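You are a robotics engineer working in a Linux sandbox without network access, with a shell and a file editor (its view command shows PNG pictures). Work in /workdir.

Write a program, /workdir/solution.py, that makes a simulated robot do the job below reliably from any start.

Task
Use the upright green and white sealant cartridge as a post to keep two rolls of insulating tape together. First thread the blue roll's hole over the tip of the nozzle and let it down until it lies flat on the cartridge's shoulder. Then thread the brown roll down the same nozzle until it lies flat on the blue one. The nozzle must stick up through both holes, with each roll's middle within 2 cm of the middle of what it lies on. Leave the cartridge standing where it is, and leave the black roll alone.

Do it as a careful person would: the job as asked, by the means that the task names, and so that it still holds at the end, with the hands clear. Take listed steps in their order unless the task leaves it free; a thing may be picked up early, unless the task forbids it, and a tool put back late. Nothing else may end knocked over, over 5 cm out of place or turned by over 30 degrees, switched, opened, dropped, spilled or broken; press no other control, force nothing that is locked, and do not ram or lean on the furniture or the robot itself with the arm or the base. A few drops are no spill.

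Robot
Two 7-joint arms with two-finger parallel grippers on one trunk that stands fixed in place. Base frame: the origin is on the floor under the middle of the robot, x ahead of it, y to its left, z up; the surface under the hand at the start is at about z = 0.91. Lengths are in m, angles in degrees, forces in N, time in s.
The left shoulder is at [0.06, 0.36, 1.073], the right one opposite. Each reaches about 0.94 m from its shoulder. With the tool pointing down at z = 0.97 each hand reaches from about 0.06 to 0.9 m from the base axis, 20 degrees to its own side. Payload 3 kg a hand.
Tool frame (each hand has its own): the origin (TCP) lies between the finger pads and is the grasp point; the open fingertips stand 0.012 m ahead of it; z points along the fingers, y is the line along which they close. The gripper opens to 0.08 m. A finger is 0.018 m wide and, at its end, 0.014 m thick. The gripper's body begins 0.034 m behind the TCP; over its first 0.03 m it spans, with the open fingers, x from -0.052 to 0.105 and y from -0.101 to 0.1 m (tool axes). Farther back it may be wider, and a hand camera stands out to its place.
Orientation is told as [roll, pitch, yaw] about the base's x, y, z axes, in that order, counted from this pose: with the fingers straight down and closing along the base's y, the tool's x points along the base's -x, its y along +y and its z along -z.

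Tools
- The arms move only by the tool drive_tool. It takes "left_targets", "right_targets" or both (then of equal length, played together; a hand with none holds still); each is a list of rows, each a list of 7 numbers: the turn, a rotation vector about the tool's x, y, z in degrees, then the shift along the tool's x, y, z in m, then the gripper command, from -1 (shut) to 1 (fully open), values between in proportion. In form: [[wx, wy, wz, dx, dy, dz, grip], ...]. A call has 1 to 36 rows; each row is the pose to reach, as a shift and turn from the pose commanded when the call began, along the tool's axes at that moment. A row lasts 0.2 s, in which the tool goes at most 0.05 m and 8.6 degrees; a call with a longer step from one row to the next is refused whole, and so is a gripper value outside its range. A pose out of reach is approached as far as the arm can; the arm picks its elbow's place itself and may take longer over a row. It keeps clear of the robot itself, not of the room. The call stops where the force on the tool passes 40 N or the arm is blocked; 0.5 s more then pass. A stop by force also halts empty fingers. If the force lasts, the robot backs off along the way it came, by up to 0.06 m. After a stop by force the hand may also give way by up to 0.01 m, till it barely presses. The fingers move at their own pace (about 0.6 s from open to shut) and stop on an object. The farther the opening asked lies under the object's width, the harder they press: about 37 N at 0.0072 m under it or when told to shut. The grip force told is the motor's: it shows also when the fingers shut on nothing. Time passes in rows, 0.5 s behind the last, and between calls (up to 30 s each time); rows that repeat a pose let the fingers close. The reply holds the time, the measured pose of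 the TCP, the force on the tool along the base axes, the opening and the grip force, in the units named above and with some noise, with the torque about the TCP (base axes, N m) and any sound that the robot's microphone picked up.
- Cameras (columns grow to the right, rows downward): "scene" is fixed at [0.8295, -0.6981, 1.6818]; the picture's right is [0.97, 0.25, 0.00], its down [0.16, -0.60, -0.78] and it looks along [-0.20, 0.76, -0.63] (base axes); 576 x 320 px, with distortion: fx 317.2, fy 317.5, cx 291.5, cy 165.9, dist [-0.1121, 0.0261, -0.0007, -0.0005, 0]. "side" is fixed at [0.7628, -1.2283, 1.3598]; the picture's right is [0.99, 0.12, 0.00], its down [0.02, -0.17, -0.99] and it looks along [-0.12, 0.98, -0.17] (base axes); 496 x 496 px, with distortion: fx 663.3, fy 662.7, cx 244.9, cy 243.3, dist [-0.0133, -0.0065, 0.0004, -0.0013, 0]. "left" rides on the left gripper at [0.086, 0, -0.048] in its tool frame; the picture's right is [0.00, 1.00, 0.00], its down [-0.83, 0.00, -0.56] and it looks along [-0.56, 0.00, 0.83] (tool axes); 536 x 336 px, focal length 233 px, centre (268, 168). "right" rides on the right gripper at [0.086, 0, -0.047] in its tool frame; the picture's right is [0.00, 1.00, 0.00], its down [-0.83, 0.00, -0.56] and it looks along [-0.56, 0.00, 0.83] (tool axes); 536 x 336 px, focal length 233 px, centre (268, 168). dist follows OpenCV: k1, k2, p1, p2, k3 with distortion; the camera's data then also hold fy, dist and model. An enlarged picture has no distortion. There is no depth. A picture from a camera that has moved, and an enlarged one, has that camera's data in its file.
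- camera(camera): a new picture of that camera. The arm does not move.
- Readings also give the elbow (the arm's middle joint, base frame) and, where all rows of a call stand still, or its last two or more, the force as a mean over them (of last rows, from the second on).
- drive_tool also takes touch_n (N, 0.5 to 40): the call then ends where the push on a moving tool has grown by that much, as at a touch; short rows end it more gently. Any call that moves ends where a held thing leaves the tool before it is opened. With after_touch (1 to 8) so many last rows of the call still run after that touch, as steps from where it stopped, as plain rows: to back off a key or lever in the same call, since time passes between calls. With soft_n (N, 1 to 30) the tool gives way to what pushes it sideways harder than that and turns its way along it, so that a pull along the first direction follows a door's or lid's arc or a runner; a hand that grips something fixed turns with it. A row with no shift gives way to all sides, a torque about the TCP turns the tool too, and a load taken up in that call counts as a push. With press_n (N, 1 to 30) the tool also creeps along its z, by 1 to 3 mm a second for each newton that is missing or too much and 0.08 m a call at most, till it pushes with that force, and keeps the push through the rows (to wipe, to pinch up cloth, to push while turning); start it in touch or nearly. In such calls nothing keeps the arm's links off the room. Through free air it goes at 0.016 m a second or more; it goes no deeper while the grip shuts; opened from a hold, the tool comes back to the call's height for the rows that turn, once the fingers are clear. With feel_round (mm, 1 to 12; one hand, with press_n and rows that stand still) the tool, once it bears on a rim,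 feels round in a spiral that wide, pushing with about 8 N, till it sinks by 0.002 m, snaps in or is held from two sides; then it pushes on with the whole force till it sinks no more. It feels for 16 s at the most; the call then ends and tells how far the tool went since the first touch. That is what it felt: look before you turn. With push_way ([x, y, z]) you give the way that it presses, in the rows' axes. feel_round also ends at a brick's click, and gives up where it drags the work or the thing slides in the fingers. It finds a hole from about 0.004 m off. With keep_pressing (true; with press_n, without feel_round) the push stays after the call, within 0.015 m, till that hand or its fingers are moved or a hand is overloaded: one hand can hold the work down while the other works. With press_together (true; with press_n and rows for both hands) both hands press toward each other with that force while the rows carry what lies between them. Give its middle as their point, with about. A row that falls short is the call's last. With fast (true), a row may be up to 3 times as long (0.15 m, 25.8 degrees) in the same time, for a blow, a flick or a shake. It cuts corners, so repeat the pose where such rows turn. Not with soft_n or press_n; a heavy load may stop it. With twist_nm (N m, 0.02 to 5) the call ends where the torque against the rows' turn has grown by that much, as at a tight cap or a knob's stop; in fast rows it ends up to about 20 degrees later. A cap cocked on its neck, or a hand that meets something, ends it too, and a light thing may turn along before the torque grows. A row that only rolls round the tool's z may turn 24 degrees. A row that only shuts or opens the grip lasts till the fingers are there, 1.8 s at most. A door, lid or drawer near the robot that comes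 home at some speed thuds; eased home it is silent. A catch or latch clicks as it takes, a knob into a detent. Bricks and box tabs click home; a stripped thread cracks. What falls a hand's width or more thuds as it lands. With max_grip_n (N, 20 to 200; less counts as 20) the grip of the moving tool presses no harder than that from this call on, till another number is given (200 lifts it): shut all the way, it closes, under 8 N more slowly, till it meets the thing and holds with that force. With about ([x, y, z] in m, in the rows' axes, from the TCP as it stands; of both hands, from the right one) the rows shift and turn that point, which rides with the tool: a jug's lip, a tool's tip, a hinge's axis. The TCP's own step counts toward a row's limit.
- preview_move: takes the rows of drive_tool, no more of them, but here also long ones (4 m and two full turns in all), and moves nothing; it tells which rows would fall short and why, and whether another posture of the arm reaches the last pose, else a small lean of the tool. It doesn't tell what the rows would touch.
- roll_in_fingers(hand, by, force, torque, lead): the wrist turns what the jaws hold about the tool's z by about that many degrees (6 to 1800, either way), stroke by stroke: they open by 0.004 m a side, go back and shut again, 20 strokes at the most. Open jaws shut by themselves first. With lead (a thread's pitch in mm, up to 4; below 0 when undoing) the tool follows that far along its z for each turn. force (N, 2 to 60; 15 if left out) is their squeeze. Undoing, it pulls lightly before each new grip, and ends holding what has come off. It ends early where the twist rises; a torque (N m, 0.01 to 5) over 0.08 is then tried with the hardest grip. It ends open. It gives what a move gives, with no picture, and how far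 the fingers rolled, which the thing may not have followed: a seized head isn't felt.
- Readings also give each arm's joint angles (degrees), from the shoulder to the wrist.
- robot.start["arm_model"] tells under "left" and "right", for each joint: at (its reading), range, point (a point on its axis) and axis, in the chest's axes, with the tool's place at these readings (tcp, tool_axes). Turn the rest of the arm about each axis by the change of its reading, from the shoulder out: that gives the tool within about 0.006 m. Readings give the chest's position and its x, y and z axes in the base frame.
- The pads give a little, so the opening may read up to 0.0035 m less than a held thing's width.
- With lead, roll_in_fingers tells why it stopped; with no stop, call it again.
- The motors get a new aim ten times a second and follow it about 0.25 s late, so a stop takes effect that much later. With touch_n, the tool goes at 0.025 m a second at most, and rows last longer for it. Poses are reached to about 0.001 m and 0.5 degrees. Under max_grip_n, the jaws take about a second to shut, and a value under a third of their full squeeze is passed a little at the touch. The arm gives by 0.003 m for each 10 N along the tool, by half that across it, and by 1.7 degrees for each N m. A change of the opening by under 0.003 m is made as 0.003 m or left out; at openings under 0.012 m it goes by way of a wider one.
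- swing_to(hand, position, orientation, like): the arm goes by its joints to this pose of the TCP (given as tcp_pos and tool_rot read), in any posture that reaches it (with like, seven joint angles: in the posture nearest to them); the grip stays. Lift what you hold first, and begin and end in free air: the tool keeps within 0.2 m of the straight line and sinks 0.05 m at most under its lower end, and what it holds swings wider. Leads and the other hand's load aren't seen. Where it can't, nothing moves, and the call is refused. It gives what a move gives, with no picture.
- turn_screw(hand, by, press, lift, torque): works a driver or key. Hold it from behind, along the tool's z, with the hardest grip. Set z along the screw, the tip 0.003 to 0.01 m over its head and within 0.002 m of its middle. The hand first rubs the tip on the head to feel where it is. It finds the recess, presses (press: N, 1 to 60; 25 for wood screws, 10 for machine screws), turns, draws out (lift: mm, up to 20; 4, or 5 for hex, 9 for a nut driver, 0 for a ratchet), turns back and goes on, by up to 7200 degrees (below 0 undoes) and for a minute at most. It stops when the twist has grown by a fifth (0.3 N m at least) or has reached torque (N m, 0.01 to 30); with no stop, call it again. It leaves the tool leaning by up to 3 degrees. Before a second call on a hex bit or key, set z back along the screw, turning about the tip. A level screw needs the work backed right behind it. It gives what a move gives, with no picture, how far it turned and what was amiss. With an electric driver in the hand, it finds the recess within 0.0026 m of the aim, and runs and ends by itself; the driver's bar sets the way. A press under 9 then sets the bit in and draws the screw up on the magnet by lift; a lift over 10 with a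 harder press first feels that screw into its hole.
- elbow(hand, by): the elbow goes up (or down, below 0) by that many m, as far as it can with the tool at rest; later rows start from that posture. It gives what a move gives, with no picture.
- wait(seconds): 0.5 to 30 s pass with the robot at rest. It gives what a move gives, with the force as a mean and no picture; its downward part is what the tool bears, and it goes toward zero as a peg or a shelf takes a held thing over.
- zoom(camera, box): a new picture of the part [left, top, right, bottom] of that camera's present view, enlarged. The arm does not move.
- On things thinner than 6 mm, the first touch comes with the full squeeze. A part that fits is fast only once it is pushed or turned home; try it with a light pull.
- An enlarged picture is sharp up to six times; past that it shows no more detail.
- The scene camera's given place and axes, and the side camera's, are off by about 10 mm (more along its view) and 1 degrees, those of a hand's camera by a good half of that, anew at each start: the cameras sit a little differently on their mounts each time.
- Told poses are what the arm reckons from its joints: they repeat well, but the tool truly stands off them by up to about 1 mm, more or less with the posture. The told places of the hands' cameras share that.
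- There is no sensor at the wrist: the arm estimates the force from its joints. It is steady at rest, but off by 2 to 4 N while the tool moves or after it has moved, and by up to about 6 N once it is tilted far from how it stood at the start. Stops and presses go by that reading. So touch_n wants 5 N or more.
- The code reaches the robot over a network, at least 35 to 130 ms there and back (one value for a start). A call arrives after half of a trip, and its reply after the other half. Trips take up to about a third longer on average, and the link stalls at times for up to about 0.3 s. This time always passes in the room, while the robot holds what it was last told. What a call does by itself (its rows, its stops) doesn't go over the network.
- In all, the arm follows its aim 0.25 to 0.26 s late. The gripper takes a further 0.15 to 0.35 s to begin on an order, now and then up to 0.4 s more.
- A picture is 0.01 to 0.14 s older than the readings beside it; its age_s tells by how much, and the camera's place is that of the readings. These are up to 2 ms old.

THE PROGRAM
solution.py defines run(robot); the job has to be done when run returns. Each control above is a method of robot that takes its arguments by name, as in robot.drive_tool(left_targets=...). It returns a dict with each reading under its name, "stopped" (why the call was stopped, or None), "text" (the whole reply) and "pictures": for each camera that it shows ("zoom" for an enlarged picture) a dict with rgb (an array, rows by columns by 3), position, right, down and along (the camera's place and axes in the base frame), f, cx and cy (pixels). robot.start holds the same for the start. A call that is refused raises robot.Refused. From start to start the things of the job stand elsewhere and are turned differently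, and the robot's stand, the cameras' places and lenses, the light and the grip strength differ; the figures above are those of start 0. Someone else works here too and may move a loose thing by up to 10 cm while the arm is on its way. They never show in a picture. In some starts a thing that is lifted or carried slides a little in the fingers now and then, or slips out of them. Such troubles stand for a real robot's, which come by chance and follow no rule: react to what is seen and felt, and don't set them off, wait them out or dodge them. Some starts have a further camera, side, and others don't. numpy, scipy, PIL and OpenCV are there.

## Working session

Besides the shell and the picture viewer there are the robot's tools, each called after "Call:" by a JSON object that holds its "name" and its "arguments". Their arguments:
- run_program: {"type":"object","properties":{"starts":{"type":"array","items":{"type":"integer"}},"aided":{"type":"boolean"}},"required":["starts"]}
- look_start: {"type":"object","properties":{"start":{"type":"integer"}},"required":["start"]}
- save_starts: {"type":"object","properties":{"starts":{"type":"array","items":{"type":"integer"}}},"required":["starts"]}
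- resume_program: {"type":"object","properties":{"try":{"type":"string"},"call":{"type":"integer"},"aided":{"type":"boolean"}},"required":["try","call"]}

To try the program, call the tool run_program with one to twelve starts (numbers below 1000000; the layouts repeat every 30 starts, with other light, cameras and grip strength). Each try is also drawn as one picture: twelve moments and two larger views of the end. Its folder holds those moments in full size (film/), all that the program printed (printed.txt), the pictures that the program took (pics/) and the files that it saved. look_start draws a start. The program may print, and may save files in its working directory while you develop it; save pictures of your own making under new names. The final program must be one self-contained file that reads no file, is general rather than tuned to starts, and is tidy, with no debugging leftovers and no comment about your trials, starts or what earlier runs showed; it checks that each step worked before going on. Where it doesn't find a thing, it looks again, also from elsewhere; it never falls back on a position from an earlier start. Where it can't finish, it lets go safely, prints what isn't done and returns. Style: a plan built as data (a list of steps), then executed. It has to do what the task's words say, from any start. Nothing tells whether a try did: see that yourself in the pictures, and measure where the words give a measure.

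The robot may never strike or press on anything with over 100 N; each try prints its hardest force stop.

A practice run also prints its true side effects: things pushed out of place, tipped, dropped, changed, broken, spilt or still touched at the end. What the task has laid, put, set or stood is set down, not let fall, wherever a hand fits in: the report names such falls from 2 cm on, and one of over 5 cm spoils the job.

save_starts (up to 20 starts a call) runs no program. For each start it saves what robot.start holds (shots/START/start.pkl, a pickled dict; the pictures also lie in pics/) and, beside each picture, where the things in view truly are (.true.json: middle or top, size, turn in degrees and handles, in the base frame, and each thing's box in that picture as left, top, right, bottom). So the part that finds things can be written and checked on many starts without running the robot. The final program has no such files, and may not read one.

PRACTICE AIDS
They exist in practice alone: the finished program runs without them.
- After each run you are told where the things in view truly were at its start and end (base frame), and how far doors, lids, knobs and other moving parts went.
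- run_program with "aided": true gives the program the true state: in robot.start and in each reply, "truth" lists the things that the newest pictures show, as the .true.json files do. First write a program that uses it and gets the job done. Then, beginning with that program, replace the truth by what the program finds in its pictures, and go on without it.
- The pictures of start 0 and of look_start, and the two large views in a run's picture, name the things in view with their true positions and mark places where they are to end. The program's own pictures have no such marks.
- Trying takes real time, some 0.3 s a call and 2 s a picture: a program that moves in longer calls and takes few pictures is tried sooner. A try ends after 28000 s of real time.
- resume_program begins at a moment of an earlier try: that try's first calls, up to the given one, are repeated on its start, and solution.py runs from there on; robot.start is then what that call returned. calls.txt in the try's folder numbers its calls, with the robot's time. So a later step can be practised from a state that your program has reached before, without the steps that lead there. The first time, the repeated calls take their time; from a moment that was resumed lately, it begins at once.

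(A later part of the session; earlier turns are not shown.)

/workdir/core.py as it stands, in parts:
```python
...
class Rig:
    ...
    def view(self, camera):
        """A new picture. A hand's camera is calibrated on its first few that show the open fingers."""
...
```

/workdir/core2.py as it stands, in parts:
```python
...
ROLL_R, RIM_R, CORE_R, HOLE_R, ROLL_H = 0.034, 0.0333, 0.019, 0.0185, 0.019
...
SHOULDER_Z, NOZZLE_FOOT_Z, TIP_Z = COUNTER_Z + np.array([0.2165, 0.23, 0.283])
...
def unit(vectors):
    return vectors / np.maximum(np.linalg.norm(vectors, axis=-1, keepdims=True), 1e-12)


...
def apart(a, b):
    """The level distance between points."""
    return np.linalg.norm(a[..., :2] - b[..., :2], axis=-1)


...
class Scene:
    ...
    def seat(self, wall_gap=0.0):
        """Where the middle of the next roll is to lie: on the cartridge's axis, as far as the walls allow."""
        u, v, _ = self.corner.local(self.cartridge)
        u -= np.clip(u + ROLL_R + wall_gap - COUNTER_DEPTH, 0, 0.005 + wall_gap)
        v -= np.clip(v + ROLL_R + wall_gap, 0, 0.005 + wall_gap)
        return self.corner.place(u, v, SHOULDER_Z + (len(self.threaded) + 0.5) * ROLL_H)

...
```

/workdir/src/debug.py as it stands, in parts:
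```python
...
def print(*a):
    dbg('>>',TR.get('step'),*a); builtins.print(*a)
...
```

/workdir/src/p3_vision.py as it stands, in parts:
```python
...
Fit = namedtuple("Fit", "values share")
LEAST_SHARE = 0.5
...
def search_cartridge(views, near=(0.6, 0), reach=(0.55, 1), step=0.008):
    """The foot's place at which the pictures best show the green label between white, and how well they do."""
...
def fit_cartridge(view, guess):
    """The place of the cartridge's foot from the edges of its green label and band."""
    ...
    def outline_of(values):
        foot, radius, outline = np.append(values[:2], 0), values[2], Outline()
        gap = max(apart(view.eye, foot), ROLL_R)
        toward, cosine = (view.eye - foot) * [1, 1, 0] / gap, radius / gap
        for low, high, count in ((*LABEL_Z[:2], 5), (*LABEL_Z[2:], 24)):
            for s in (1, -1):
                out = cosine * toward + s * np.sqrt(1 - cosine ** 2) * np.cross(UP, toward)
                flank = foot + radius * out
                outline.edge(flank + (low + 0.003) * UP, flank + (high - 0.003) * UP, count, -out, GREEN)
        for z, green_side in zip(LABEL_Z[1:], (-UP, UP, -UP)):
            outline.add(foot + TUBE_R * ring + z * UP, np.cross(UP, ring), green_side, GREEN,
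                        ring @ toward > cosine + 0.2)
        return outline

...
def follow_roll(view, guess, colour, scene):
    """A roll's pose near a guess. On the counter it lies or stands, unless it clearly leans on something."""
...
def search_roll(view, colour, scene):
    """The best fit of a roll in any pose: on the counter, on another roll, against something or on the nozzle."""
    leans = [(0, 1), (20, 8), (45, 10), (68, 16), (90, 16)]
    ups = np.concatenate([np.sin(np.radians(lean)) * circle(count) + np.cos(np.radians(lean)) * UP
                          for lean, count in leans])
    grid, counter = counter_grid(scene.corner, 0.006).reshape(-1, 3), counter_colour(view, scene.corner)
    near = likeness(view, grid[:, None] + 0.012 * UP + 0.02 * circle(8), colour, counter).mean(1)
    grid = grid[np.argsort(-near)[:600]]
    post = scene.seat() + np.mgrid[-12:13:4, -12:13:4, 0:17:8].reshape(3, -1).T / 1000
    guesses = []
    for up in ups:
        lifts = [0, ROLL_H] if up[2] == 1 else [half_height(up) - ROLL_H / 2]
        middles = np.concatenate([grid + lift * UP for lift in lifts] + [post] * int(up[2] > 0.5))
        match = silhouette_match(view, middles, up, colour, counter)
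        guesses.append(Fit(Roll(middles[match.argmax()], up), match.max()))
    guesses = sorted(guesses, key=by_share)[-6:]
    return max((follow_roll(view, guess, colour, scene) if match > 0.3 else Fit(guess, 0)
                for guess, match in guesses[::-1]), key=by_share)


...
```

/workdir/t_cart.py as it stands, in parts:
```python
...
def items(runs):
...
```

```bash
cd /workdir && head -c 29000 src/p5_job.py
```

```text
# ----------------------------------------------------------------------------------------------- the job

LONGEST_SWING = np.radians([40, 35, 40, 35, 45, 40, 120])
LOOKOUTS = [(0.42, -0.2), (0.15, -0.2), (0.3, -0.38), (0.5, -0.45), (0.1, -0.45)]
GLANCES = [(0, 12), (20, -12), (-40, 0), (20, -12), (0, 12)]
Tolerance = namedtuple("Tolerance", "offset tilt")
NEAT, PASSABLE = Tolerance(0.008, 5), Tolerance(0.016, 12)
MOST_SEATINGS = 3


def other(hand):
    return HANDS[1 - HANDS.index(hand)]


class Job:
    """The steps of the job, and what they know: the scene, the working hand, its transfer and what it holds."""

    def __init__(self, robot):
        self.rig, self.scene = Rig(robot), Scene()
        self.hand, self.transfer, self.held, self.engaged = HANDS[0], None, None, False
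        self.way_back, self.shunned, self.glances = [], [], list(GLANCES)
        self.seatings, self.done = Counter(), set()

    # ---- looking

    def observe_cartridge(self, view):
        """Corrects the cartridge's place by a picture, and tells whether that showed it."""
        scene = self.scene
        xy, share = fit_cartridge(view, scene.cartridge)
        if share < LEAST_SHARE:
            guess, score = search_cartridge([view], scene.cartridge[:2], (0.13, 0.13), 0.004)
            xy, share = fit_cartridge(view, guess) if score > 0.4 else (xy, 0)
        if share >= LEAST_SHARE and (view.tool or apart(xy, scene.cartridge) > 0.015):
            scene.move_cartridge(xy)
        return share >= LEAST_SHARE

    def observe_roll(self, view, colour):
        """Corrects a loose roll's pose by a picture, and tells whether that showed it."""
        scene = self.scene
        fits = [follow_roll(view, scene.rolls[colour], colour, scene)] if colour in scene.rolls else []
        if not fits or fits[0].share < 0.8:
            fits.append(search_roll(view, colour, scene))
        roll, share = max(fits, key=by_share)
        if share >= LEAST_SHARE:
            scene.rolls[colour] = roll
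        return share >= LEAST_SHARE

    def observe(self, view, colour=None):
        """Corrects the scene by a picture of a hand's camera; tells which of the cartridge and this roll it showed."""
        scene = self.scene
        view.screening_rolls = list(scene.threaded.values())
        view.cartridge = scene.cartridge
        if self.held:
            view.screening_rolls.append(self.transfer.hold.roll(*view.tool[:2]))
        seen = {colour} if colour and self.observe_roll(view, colour) else set()
        view.screening_rolls += [scene.rolls[name] for name in seen if scene.rolls[name].on_post()]
        view.cartridge = None
        seen |= {"cartridge"} if self.observe_cartridge(view) else set()
        view.cartridge = scene.cartridge
        pose, share = fit_corner(view, scene.corner)
        if share >= LEAST_SHARE:
            scene.corner = Corner(*pose)
        if not self.held:
            scene.rolls.update({name: fit.values for name, fit in find_lying_rolls(view, scene.corner).items()
                                if name != colour and name not in scene.threaded})
        return seen

    def look(self, colour=None):
        return self.observe(self.rig.view(self.hand), colour)

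    def look_from_above(self, point, colour=None):
        """Looks at a point with the hand that gets there best."""
        for hand in (self.hand, other(self.hand)):
            posture = plan_lookout(self.space(hand, alone=True), point, self.rig.joints(hand))
            if posture is not None:
                self.take_turn(hand)
                self.travel(hand, posture)
                return self.look(colour)
        return set()

    def look_at_load(self):
        """Measures how the roll sits in the fingers now, and gives the picture."""
        view = self.rig.view(self.hand)
        self.check_load()
        hold, share = fit_hold(view, self.transfer.hold, self.held)
        if share < 0.4:
            raise Setback(f"the {self.held} roll does not sit properly in the fingers")
        self.transfer = self.transfer._replace(hold=hold)
        return view

    def check_load(self):
        if self.held and not self.rig.holds_roll(self.hand):
            colour, self.held = self.held, None
            raise Setback(f"the {colour} roll slipped out of the fingers")

    # ---- moving

    def space(self, hand, handled=None, alone=False, reserve=True):
        other_arm = None if alone else self.rig.arms[other(hand)].balls(self.rig.joints(other(hand)))
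        return Space(self.rig.arms[hand], self.scene, other_arm, handled, reserve)

    def travel(self, hand, goal):
        """Swings an empty hand to a posture along a clear route, in short parts."""
        rig, route = self.rig, None
        for _ in range(40):
            route = route or self.space(hand).route(rig.joints(hand), goal)
            if not route:
                break
            rest = route[0] - rig.joints(hand)
            parts = int(np.abs(rest / LONGEST_SWING).max()) + 1
            posture = rig.joints(hand) + rest / parts
            whole = rig.swing(hand, posture)
            if whole and parts == 1:
                route.pop(0)
                if not route:
                    return
            if whole and np.abs(rig.joints(hand) - posture).max() > 0.15:
                route = None
        raise Setback(f"no clear route for the {hand} arm")

    def take_turn(self, hand):
        """Makes this the working hand, and folds the other arm away to its side unless it is behind the panel."""
        self.hand, idle = hand, other(hand)
        u, v, _ = self.scene.corner.local(self.rig.pose(idle)[0])
        joints = self.rig.joints(idle)
        postures = np.radians([[turn, -35, 0, 110, 0, 100, np.degrees(joints[6])] for turn in (-50, -70, -90, -30)])
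        folded = postures[np.minimum(self.space(idle, alone=True).clearance(postures), 0.1).argmax()]
        if (u < 0 or v < 0) and np.abs(folded - joints).max() > 0.2:
            self.travel(idle, folded)

    def steer(self, colour, stop, wall_gap=0.0):
        """Fits the rest of the transfer to the newest looks, and gives the tool's pose at this stop."""
        transfer, seat = self.transfer, self.scene.seat(wall_gap)
        if transfer.threads():
            if apart(seat, transfer.middles[1]) > 0.03:
                raise Setback("the cartridge stands elsewhere now")
            transfer = transfer._replace(middles=(transfer.middles[0], seat))
        transfer = transfer.adjusted(self.space(self.hand, colour, reserve=False), self.rig.joints(self.hand), stop)
        if transfer is None:
            self.shunned.append(self.transfer.entry)
            raise Setback("the way on is not clear")
        self.transfer = transfer
        return transfer.pose(stop)

    def advance(self, move, pose, **manner):
        """Glides or feels its way on, and keeps the way back."""
        self.engaged = True
        self.way_back.append(self.rig.pose(self.hand))
        arrived = move(self.rig, self.hand, pose, **manner)
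        self.check_load()
        if not arrived:
            self.shunned.append(self.transfer.entry)
            raise Setback(f"the {self.hand} hand met something on its way")

    def let_go(self, colour):
        """Opens the hand as far as there is room, and draws it back into free air."""
        rig, hand = self.rig, self.hand
        if self.held and rig.holds_roll(hand):
            self.scene.rolls[colour] = self.transfer.hold.roll(*rig.pose(hand))
        self.held = None
        if self.engaged:
            space = self.space(hand, colour)
            rig.grip(hand, WIDEST if space.clearance(rig.joints(hand)) > 0 else NARROW + 0.003)
            position, axes = rig.pose(hand)
            rig.glide(hand, (position + 0.022 * UP - 0.01 * ahead_of(axes), axes), pace=0.01)
            wished = (0.12, 0.055) if position[2] > SHOULDER_Z else (0.08, 0.175)
            self.engaged = not rig.glide(hand, space.escape(rig.joints(hand), wished))
        if rig.openings[hand] != WIDEST:
            rig.grip(hand, WIDEST)

    def recover(self, colour):
        """After a setback: takes a held roll back to where it lay, and gets the hand clear."""
        if self.held:
            for pose in self.way_back[:0:-1]:
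                if self.rig.holds_roll(self.hand):
                    self.rig.glide(self.hand, pose, pace=0.015)
            if self.rig.holds_roll(self.hand):
                self.rig.feel(self.hand, self.transfer.pose(GRASP))
        self.let_go(colour)

    def accept(self, colour, tolerance):
        """Counts a roll as threaded if it lies flat and centred on what is beneath it."""
        scene, roll = self.scene, self.scene.rolls[colour]
        beneath = [scene.cartridge, *(middle for middle, _ in scene.threaded.values())][-1]
        if (apart(roll.middle, beneath) > tolerance.offset or roll.tilt() > tolerance.tilt
                or abs(roll.middle[2] - scene.seat()[2]) > ROLL_H / 2):
            raise Setback(f"the {colour} roll does not lie flat and centred on its seat")
        scene.threaded[colour] = scene.rolls.pop(colour)
        self.done.add(colour)

    # ---- the steps of the plan

    def survey(self, subject):
        """Finds the cartridge, the furniture and the rolls, and aligns the fixed camera with the hands' ones."""
        rig, scene = self.rig, self.scene
        fixed, *views = (rig.view(camera) for camera in ("scene", *HANDS))
        xy, score = search_cartridge([fixed, *views])
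        scene.cartridge, scene.corner = np.append(xy, COUNTER_Z), search_corner([fixed, *views], xy)
        views.sort(key=lambda view: -apart(view.eye, xy))
        corners = [fit_corner(view, scene.corner, first=True) for view in views]
        scene.corner = Corner(*max(corners, key=by_share).values)
        scene.rolls = {}
        seen = set().union(*(self.observe(view) for view in views))
        if score < 0.5 or not seen or max(corners, key=by_share).share < 0.3:
            self.glance()
            raise Setback("the cartridge and the counter are not to be made out")
        guess, score = search_cartridge([fixed], scene.cartridge[:2], (0.06, 0.06), 0.004)
        if score > 0.4:
            shift = np.append(scene.cartridge[:2] - fit_cartridge(fixed, guess).values, 0)
            rig.mounts["scene"].append(np.append(shift @ fixed.axes, np.zeros(3)))
        self.done.add(subject)

    def glance(self):
        """Turns both hands where they are, for another view."""
        yaw, pitch = np.radians(self.glances.pop(0) if self.glances else (0, 0))
        for hand in HANDS:
            position, axes = self.rig.pose(hand)
            self.rig.glide(hand, (position, turned(yaw * UP) @ axes @ turned([0, pitch, 0])), touch_n=TOUCH_N)

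    def find(self, colour):
        """Looks for the roll unless its place is known: from here, with the fixed camera, then from above."""
        scene = self.scene
        if colour in scene.rolls or colour in self.look(colour) or self.observe_roll(self.rig.view("scene"), colour):
            return
        for point in [scene.corner.place(u, v) for u, v in LOOKOUTS] + [scene.seat() - 0.12 * UP]:
            if colour in self.look_from_above(point, colour):
                return
        raise Setback(f"the {colour} roll is not to be seen")

    def choose(self, colour):
        """Chooses hand, hold and way. Where there is none, it first looks closer, then plans without reserve."""
        for reserve, point in ((True, None), (True, self.scene.rolls[colour].middle),
                               (False, self.scene.seat() - 0.12 * UP)):
            if point is not None:
                self.look_from_above(point, colour)
            planners = [Planner(self.space(hand, colour, True, reserve), self.rig.joints(hand), self.shunned, hold)
                        for hand in HANDS for hold in map(Hold.deepest, THREADING_TILTS + OTHER_TILTS)]
            self.transfer = plan_pass(planners, self.scene, colour)
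            if self.transfer:
                return
        if not self.scene.rolls[colour].on_post():
            del self.scene.rolls[colour]
            raise Setback(f"neither hand can take the {colour} roll to the nozzle")
        self.accept(colour, PASSABLE)

    def approach(self, colour):
        """Brings the open fingers round the roll, with a new look at every stop."""
        self.take_turn(self.transfer.hand)
        self.travel(self.hand, self.transfer.entry)
        for stop in (HOVER, NEAR, GRASP):
            seen = self.look(colour)
            if stop == GRASP and "cartridge" not in seen:
                self.observe_cartridge(self.rig.view("scene"))
            if stop != HOVER and colour not in seen:
                del self.scene.rolls[colour]
                raise Setback(f"the {colour} roll is not where it was")
            roll = self.scene.rolls[colour]
            if (np.linalg.norm(roll.middle - self.transfer.middles[0]) > (0.006 if stop == GRASP else 0.035)
                    or abs(roll.up @ self.transfer.frames[0][:, 2]) < np.cos(np.radians(15))):
                raise Setback(f"the {colour} roll lies differently now")
            self.transfer = self.transfer.starting_at(roll)
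            if stop != GRASP:
                self.advance(Rig.glide, self.steer(colour, stop))
        self.advance(Rig.feel, self.steer(colour, GRASP), margin=0.003)

    def grasp(self, colour):
        self.rig.grip(self.hand, SQUEEZE)
        del self.scene.rolls[colour]
        if not self.rig.holds_roll(self.hand):
            raise Setback(f"the fingers did not close on the {colour} roll")
        self.held, self.way_back = colour, []

    def carry(self, colour):
        """Carries the roll low over the counter, to its new place or to the foot of the cartridge."""
        self.advance(Rig.glide, self.transfer.pose(LIFT), pace=0.012)
        self.look_at_load()
        self.advance(Rig.glide, self.steer(colour, FOOT))

    def thread(self, colour):
        """Raises the roll beside the cartridge, and brings its hole over the nozzle's tip."""
        if len(self.transfer.stops) <= OVER_TIP:
            return
        if "cartridge" not in self.observe(self.look_at_load()) and not self.observe_cartridge(self.rig.view("scene")):
            raise Setback("the cartridge is not to be seen")
        self.advance(Rig.glide, self.steer(colour, TOP, wall_gap=0.003))
        self.advance(Rig.glide, self.transfer.pose(OVER_TIP))
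        view = self.look_at_load()
        view.screening_rolls = [self.transfer.hold.roll(*view.tool[:2])]
        xy, share = fit_nozzle(view, self.scene.cartridge)
        if share > 0.7:
            self.scene.move_cartridge(xy)
        position, axes = self.steer(colour, LAID, wall_gap=0.002)
        self.advance(Rig.feel, (position + RESEAT_LIFT * UP, axes))

    def set_down(self, colour):
        """Lets the roll down the last bit, till it rests, and lets go."""
        self.look_at_load()
        self.advance(Rig.feel, self.steer(colour, LAID), margin=0.007)
        self.let_go(colour)

    def inspect(self, colour):
        """Looks at the roll where it was laid. One that lies askew on the nozzle gets seated anew."""
        if colour not in self.look(colour):
            del self.scene.rolls[colour]
            raise Setback(f"the {colour} roll is not where it was laid")
        if self.transfer.threads():
            self.seatings[colour] += 1
            self.accept(colour, NEAT if self.seatings[colour] < MOST_SEATINGS else PASSABLE)


# ---------------------------------------------------------------------------------------------- the plan

Stage = namedtuple("Stage", "goal subject steps most_passes")
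ROLL_STEPS = [Job.find, Job.choose, Job.approach, Job.grasp, Job.carry, Job.thread, Job.set_down, Job.inspect]
PLAN = [Stage("find the cartridge", "cartridge", [Job.survey], 6),
        Stage("thread the blue roll onto the nozzle", "blue", ROLL_STEPS, 16),
        Stage("thread the brown roll onto the blue one", "brown", ROLL_STEPS, 16)]


def run_pass(job, stage):
    """Takes a stage's steps in turn. After a setback the hand is empty and clear, ready for another pass."""
    try:
        for step in stage.steps:
            if stage.subject not in job.done:
                step(job, stage.subject)
    except (Setback, job.rig.robot.Refused) as setback:
        print(f"Setback: {setback}")
        job.recover(stage.subject)


def run(robot):
    job = Job(robot)
    for index, stage in enumerate(PLAN):
        for _ in range(stage.most_passes):
            if stage.subject not in job.done:
                run_pass(job, stage)
        if stage.subject not in job.done:
            print("Not done:", "; ".join(later.goal for later in PLAN[index:]))
            return
    print("Done: both rolls lie on the cartridge, with the nozzle through their holes.")
```

```bash
cd /workdir && cat src/debug.py && cat build.py b2.sh dbg.sh && cat t_cart.py t_m2.py && ls runs | tail -40
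```

```text
# ======== debug wrapper
import pickle,time,builtins
np.set_printoptions(precision=1,suppress=True,linewidth=220)
LOG=[]; TR={}
_F=open('debug.txt','w')
def dbg(*a): builtins.print(*a,file=_F,flush=True)
def _truth(job):
    T=job.rig.readings.get('truth') or []
    for t in T:
        if 'cartridge' in t['name']: TR['cart']=np.array(t['centre'])
    return [(np.array(t['centre']),t['tilt']) for t in T if 'roll of ins' in t['name']]
def _vs(job,roll):
    T=_truth(job)
    t=min(T,key=lambda t:np.linalg.norm(t[0]-roll.middle),default=None)
    if t is None or np.linalg.norm(t[0]-roll.middle)>.08: return '@%s %.0f'%(roll.middle*1000,roll.tilt())
    return '%s %.0f/%s'%((roll.middle-t[0])*1000,roll.tilt(),t[1])
_call=Rig.call
def call(self,control,**a):
    before={h:self.joints(h) for h in HANDS}
    try: r=_call(self,control,**a)
    except self.robot.Refused as e:
        dbg('   REFUSED',control,np.degrees(before.get(a.get('hand'),0)),np.array(a.get('like',0)),e); raise
    if r.get('stopped'): dbg('   STOP',TR.get('step'),r['clock'],control,r['stopped'][:130],np.array(r[self.job.hand+'_contact_force']))
    if control=='swing_to':
        d=np.degrees(self.joints(a['hand']))-a['like']
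        if np.abs(d).max()>6: dbg('   drift',np.array(a['like']),d)
    if control=='drive_tool':
        h=[k for k in HANDS if k+'_targets' in a][0]; p,R=self.arms[h].tool(self.joints(h))
        P,_=self.arms[h].follow(before[h],p,R,10); d=np.degrees(self.joints(h)-P[0,-1])
        if np.abs(d).max()>4: dbg('   dls dev',TR.get('step'),np.degrees(P[0,-1]),d)
    return r
Rig.call=call
_view=Rig.view
def view(self,camera):
    v=_view(self,camera); J=self.job; m=self.mounts[camera]
    LOG.append(dict(camera=camera,picture=self.readings['pictures'][camera],tool=v.tool,mount=np.median(m,0) if m else np.zeros(6),truth=self.readings.get('truth'),clock=self.readings['clock'],
        held=J.held,hold=J.transfer and tuple(J.transfer.hold),step=TR.get('step'),subject=TR.get('subject'),threaded={k:tuple(r) for k,r in J.scene.threaded.items()},corner=J.scene.corner and J.scene.corner.pose,cartridge=J.scene.cartridge,rolls={k:tuple(r) for k,r in J.scene.rolls.items()},joints={h:self.joints(h) for h in HANDS}))
    _truth(J); dbg(' pic%d'%(len(LOG)-1),camera,TR.get('step'),'t=%.1f'%self.readings['clock'])
    return v
Rig.view=view
_init=Job.__init__
def init(self,robot): _init(self,robot); self.rig.job=TR['job']=self
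Job.__init__=init
def _spy(name,show):
    f=globals()[name]
    def g(*a,**k):
        r=f(*a,**k); show(r,*a); return r
    globals()[name]=g
_c=lambda xy:((xy-TR['cart'][:2]) if 'cart' in TR else xy)*1000
_spy('fit_cartridge',lambda r,*a:r.share and dbg('     cart %.2f'%r.share,_c(r.values)))
_spy('fit_nozzle',lambda r,*a:dbg('     nozzle %.2f'%r.share,_c(r.values)))
_spy('fit_corner',lambda r,*a:r.share and dbg('     corner %.2f'%r.share,r.values*[1000,1000,57.3],'gaps',(np.array([COUNTER_DEPTH,0])-Corner(*r.values).local(TR['job'].scene.cartridge)[:2])*1000))
_spy('fit_mount',lambda r,*a:dbg('     mount %.2f'%r.share,r.values[[0,1,2,5]]*1000))
_spy('fit_hold',lambda r,v,*a:dbg('     HOLD %.2f'%r.share,aim(r.values.tilt)@r.values.middle*1000,'%.1f'%r.values.tilt,'err',_vs(TR['job'],r.values.roll(*v.tool[:2]))))
_spy('search_roll',lambda r,v,c,s:dbg('     search',c,'%.2f'%r.share,_vs(TR['job'],r.values)))
_spy('find_lying_rolls',lambda r,*a:r and dbg('     lying',*['%s %.2f %s'%(c,f.share,_vs(TR['job'],f.values)) for c,f in r.items()]))
_hd=lambda f:np.degrees(np.arctan2(f[1,0],f[0,0]))
_spy('plan_pass',lambda b,*a:dbg('PLAN',b and '%s%d cost %.1f %.0f>%.0f %s n=%d foot %s lean %d entry %s'%(b.hand[0],b.hold.tilt,b.cost,_hd(b.frames[0]),_hd(b.frames[1]),'post' if b.threads() else 'RELAY %s'%(b.middles[1]*100),len(b.stops),b.stops[FOOT][:2]*100,b.stops[-2][2],np.degrees(b.entry))))
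_or=Job.observe_roll
def observe_roll(self,view,colour):
    r=_or(self,view,colour); dbg('     roll',colour,_vs(self,self.scene.rolls[colour]) if r else 'unseen'); return r
Job.observe_roll=observe_roll
_acc=Job.accept
def accept(self,colour,tol):
    s=self.scene; r=s.rolls[colour]; dbg('ACCEPT?',colour,(r.middle-[*s.cartridge[:2],s.seat()[2]])*1000,'tilt %.1f'%r.tilt()); _acc(self,colour,tol)
Job.accept=accept
def _wrap(f):
    def g(job,c):
        TR['step']=f.__name__; TR['subject']=c; t=time.process_time(); f(job,c)
        if time.process_time()-t>4: dbg('   cpu',f.__name__,'%.1f'%(time.process_time()-t))
    g.__name__=f.__name__; return g
PLAN=[s._replace(steps=[_wrap(f) for f in s.steps]) for s in PLAN]
_run=run
def run(robot):
    try: _run(robot)
    finally: pickle.dump(LOG,open('log.pkl','wb'))
def print(*a):
    dbg('>>',TR.get('step'),*a); builtins.print(*a)
_grip=Rig.grip
def grip(self,hand,c):
    F=np.array(self.readings[hand+'_contact_force']); z=self.pose(hand)[0][2]; gap=self.job.space(hand,TR['subject']).clearance(self.joints(hand))
    _grip(self,hand,c); r=self.readings; dbg('  grip %.3f'%c,'t=%.1f'%r['clock'],'w %.1f'%(self.width(hand)*1000),'F',r[hand+'_gripper_force'],'z %.1f'%(z*1000),F,np.array(r[hand+'_contact_force']),'gap %.1f'%(gap*1000))
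Rig.grip=grip
import sys,glob
parts=sorted(glob.glob('/workdir/src/p[0-9]*.py'))
s=''.join(open(p).read() for p in parts).rstrip()+'\n'
open('/workdir/core.py','w').write(s)
for extra in sys.argv[1:]:
    if extra!='final': s+='\n\n'+open('/workdir/src/'+extra+'.py').read()
if sys.argv[1:]: open('/workdir/solution.py','w').write(s)
cat src/p[0-3]*.py > core2.py
#!/bin/sh
# dbg.sh RUN START : compact debug view
grep -v "mount\|corner\|lying\|cpu\| pic" runs/$1_start$2/debug.txt | sed 's/stopped in row \([0-9]*\) ([a-z]* hand): the force on the tool changed.*\(\[[^]]*\]\)$/row \1 touch \2/' | cut -c1-200
import pickle,glob,sys
from t_fol import *
def items(runs):
  for d in sorted(sum((glob.glob('runs/%s_*'%a) for a in runs),[])):
    tc=None
    for k,e in enumerate(pickle.load(open(d+'/log.pkl','rb'))[:70]):
        for t in e['truth'] or []:
            if 'cartridge' in t['name']: tc=np.array(t['centre'])
        if e['tool'] and e['corner'] is not None and tc is not None:
            s=scene_of(e); v=View(e['picture'],e['tool'],e['mount']); v.screening_rolls=list(s.threaded.values())+[r for r in s.rolls.values() if r.on_post()]
            if e['held']: v.screening_rolls.append(Hold(*e['hold']).roll(*v.tool[:2]))
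            yield d[5:],k,e,s,v,tc
if __name__=='__main__':
  import collections; R=collections.defaultdict(list); bad=[]
  for d,k,e,s,v,tc in items(sys.argv[1:]):
    xy,sh=fit_cartridge(v,tc+[.002,-.001,0])
    if sh>=.5:
        err=apart(xy,tc)*1000; key=(e['step'],v.eye[2]>SHOULDER_Z,apart(v.eye,tc)<.16); R[key].append(err)
        if err>5: bad.append((d,k)); print(d,k,e['step'],'%.2f'%sh,(xy-tc[:2])*1000,'eye',apart(v.eye,tc).round(3),v.eye[2].round(3))
  for k in sorted(R): print(k,len(R[k]),np.percentile(R[k],[50,90,100]))
import pickle,glob,sys
from core2 import *
np.set_printoptions(precision=1,suppress=True,linewidth=200)
for d in sorted(sum((glob.glob('runs/%s_*'%a) for a in sys.argv[1:]),[])):
    L=pickle.load(open(d+'/log.pkl','rb'))
    for h in HANDS:
        T=[];M=[]
        for e in L[:45]:
            if e['camera']==h and e['tool'][2]>.079:
                P,R,w=e['tool']; T.append((np.array(e['picture']['position'])-P)@R*1000)
                m,s=fit_mount(dict(e['picture'],position=P+R@[.086,0,-.047]),e['tool'],M[-1]/1000 if len(M)>1 else None)
                if s>.6: M.append(m*1000)
        if len(M)>3: M=np.array(M)[:,[0,1,2,5]]; print(d[5:],h,len(M),'told',np.mean(T,0),np.ptp(T,axis=0),'mount',np.median(M,0),'range',np.ptp(M,axis=0),'first',M[0]-np.median(M,0))
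013_start8
014_start4
014_start7
014_start9
015_start19
016_start0
016_start3
017_start3
018_start0
018_start1
018_start2
018_start3
019_start0
019_start1
019_start2
019_start3
020_start10
020_start11
020_start12
020_start13
020_start14
020_start15
020_start4
020_start5
020_start6
020_start7
020_start8
020_start9
021_start12
021_start16
021_start17
021_start18
021_start19
021_start20
021_start21
021_start22
021_start23
021_start24
021_start25
021_start26
```

```bash
cd /workdir && export OMP_NUM_THREADS=1 && cat t_fol.py | head -30 && python3 - <<'E'
import re
p='src/p3_vision.py'; s=open(p).read()
s=s.replace("""        gap = max(apart(view.eye, foot), ROLL_R)
        toward, cosine = (view.eye - foot) * [1, 1, 0] / gap, radius / gap
""","""        toward, cosine = unit((view.eye - foot) * [1, 1, 0]), radius / max(apart(view.eye, foot), radius + 0.005)
""")
s=s.replace("post = scene.seat() + np.mgrid[-12:13:4, -12:13:4, 0:17:8]","post = scene.seat() + np.mgrid[-16:17:4, -16:17:4, 0:17:8]")
s=s.replace("""    return max((follow_roll(view, guess, colour, scene) if match > 0.3 else Fit(guess, 0)
                for guess, match in guesses[::-1]), key=by_share)
""","""    fit = max((follow_roll(view, guess, colour, scene) if match > 0.3 else Fit(guess, 0)
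               for guess, match in guesses[::-1]), key=by_share)
    return fit if fit.share >= LEAST_SHARE + 0.1 else fit._replace(share=0)
""")
open(p,'w').write(s)
E
sh b2.sh
cat > t_mv.py <<'E'
from t_cart import *
import time
import collections; R=collections.defaultdict(list)
for d,k,e,s,v,tc in items(sys.argv[1:]):
    t=time.process_time()
    g,here=search_cartridge([v],tc[:2],(.016,.016),.004)
    w,score=search_cartridge([v],tc[:2],(.13,.13),.004)
    t=time.process_time()-t
    xy,sh=fit_cartridge(v,tc+[.002,-.001,0])
    close=v.eye[2]<SHOULDER_Z and apart(v.eye,tc)<.16
    R[(e['step'],close)].append((here,sh,t))
    if score>max(.4,1.5*here): print('ALARM',d,k,e['step'],'%.2f %.2f'%(here,score),(w-tc[:2])*1000,'fit',fit_cartridge(v,w).share)
np.set_printoptions(precision=2)
for k in sorted(R):
    a=np.array(R[k]); print(k,len(a),'here',np.percentile(a[:,0],[0,10,50]),'share',np.percentile(a[:,1],[0,10,50]),'t',a[:,2].mean())
E
timeout 560 python3 t_mv.py 020 021
```

```text
import pickle,glob,sys
from core2 import *
np.set_printoptions(precision=1,suppress=True,linewidth=200)
def scene_of(e):
    s=Scene(); s.corner=Corner(*e['corner']); s.cartridge=e['cartridge']; s.rolls={k:Roll(*r) for k,r in e['rolls'].items()}; s.threaded={k:Roll(*r) for k,r in e['threaded'].items()}; return s
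if __name__=='__main__':
  rows=[]
  for d in sorted(sum((glob.glob('runs/%s_*'%a) for a in sys.argv[1:]),[])):
    for k,e in enumerate(pickle.load(open(d+'/log.pkl','rb'))[:60]):
        c=e['subject']
        if e['step'] in('approach','inspect') and e['tool'] and c in e['rolls']:
            s=scene_of(e); v=View(e['picture'],e['tool'],e['mount']); v.screening_rolls=list(s.threaded.values()); v.cartridge=s.cartridge
            f=fit_roll(v,s.rolls[c],c); cc=counter_colour(v,s.corner); m=silhouette_match(v,*f.values,c,cc)
            o='brown' if c=='blue' else 'blue'
            wrong=max([silhouette_match(v,*s.rolls[n],c,cc) for n in s.rolls if n!=c],default=0)
            rows.append((m,f.share,wrong,d[5:],k,e['step'],c))
  print(len(rows))
  for key,sg in ((0,1),(1,1),(2,-1)):
    print()
    for r in sorted(rows,key=lambda r:sg*r[key])[:10]: print('%.2f %.2f %.2f'%r[:3],*r[3:])
('approach', np.False_) 218 here [0.   0.   0.09] share [0. 0. 0.] t 0.009515186495412834
('approach', np.True_) 48 here [0.  0.  0.3] share [0.   0.   0.72] t 0.009669921687499921
('carry', np.False_) 45 here [0. 0. 0.] share [0. 0. 0.] t 0.009400789422222331
('carry', np.True_) 21 here [0.   0.29 0.3 ] share [0.   0.   0.69] t 0.009598815999999857
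('choose', np.False_) 2 here [0.   0.03 0.15] share [0.32 0.33 0.38] t 0.009459456999999727
('find', np.False_) 28 here [0.   0.25 1.2 ] share [0.   0.42 0.81] t 0.009644289749999976
('inspect', np.False_) 60 here [0.   0.13 0.59] share [0.   0.37 0.66] t 0.009543035783333365
('set_down', np.False_) 58 here [0. 0. 0.] share [0. 0. 0.] t 0.009734181689655215
('set_down', np.True_) 2 here [0.   0.03 0.14] share [0. 0. 0.] t 0.008971836999999816
('thread', np.False_) 46 here [0. 0. 0.] share [0. 0. 0.] t 0.009611782695652328
('thread', np.True_) 47 here [0.3  0.31 0.43] share [0.   0.5  0.69] t 0.00983062063829785
```

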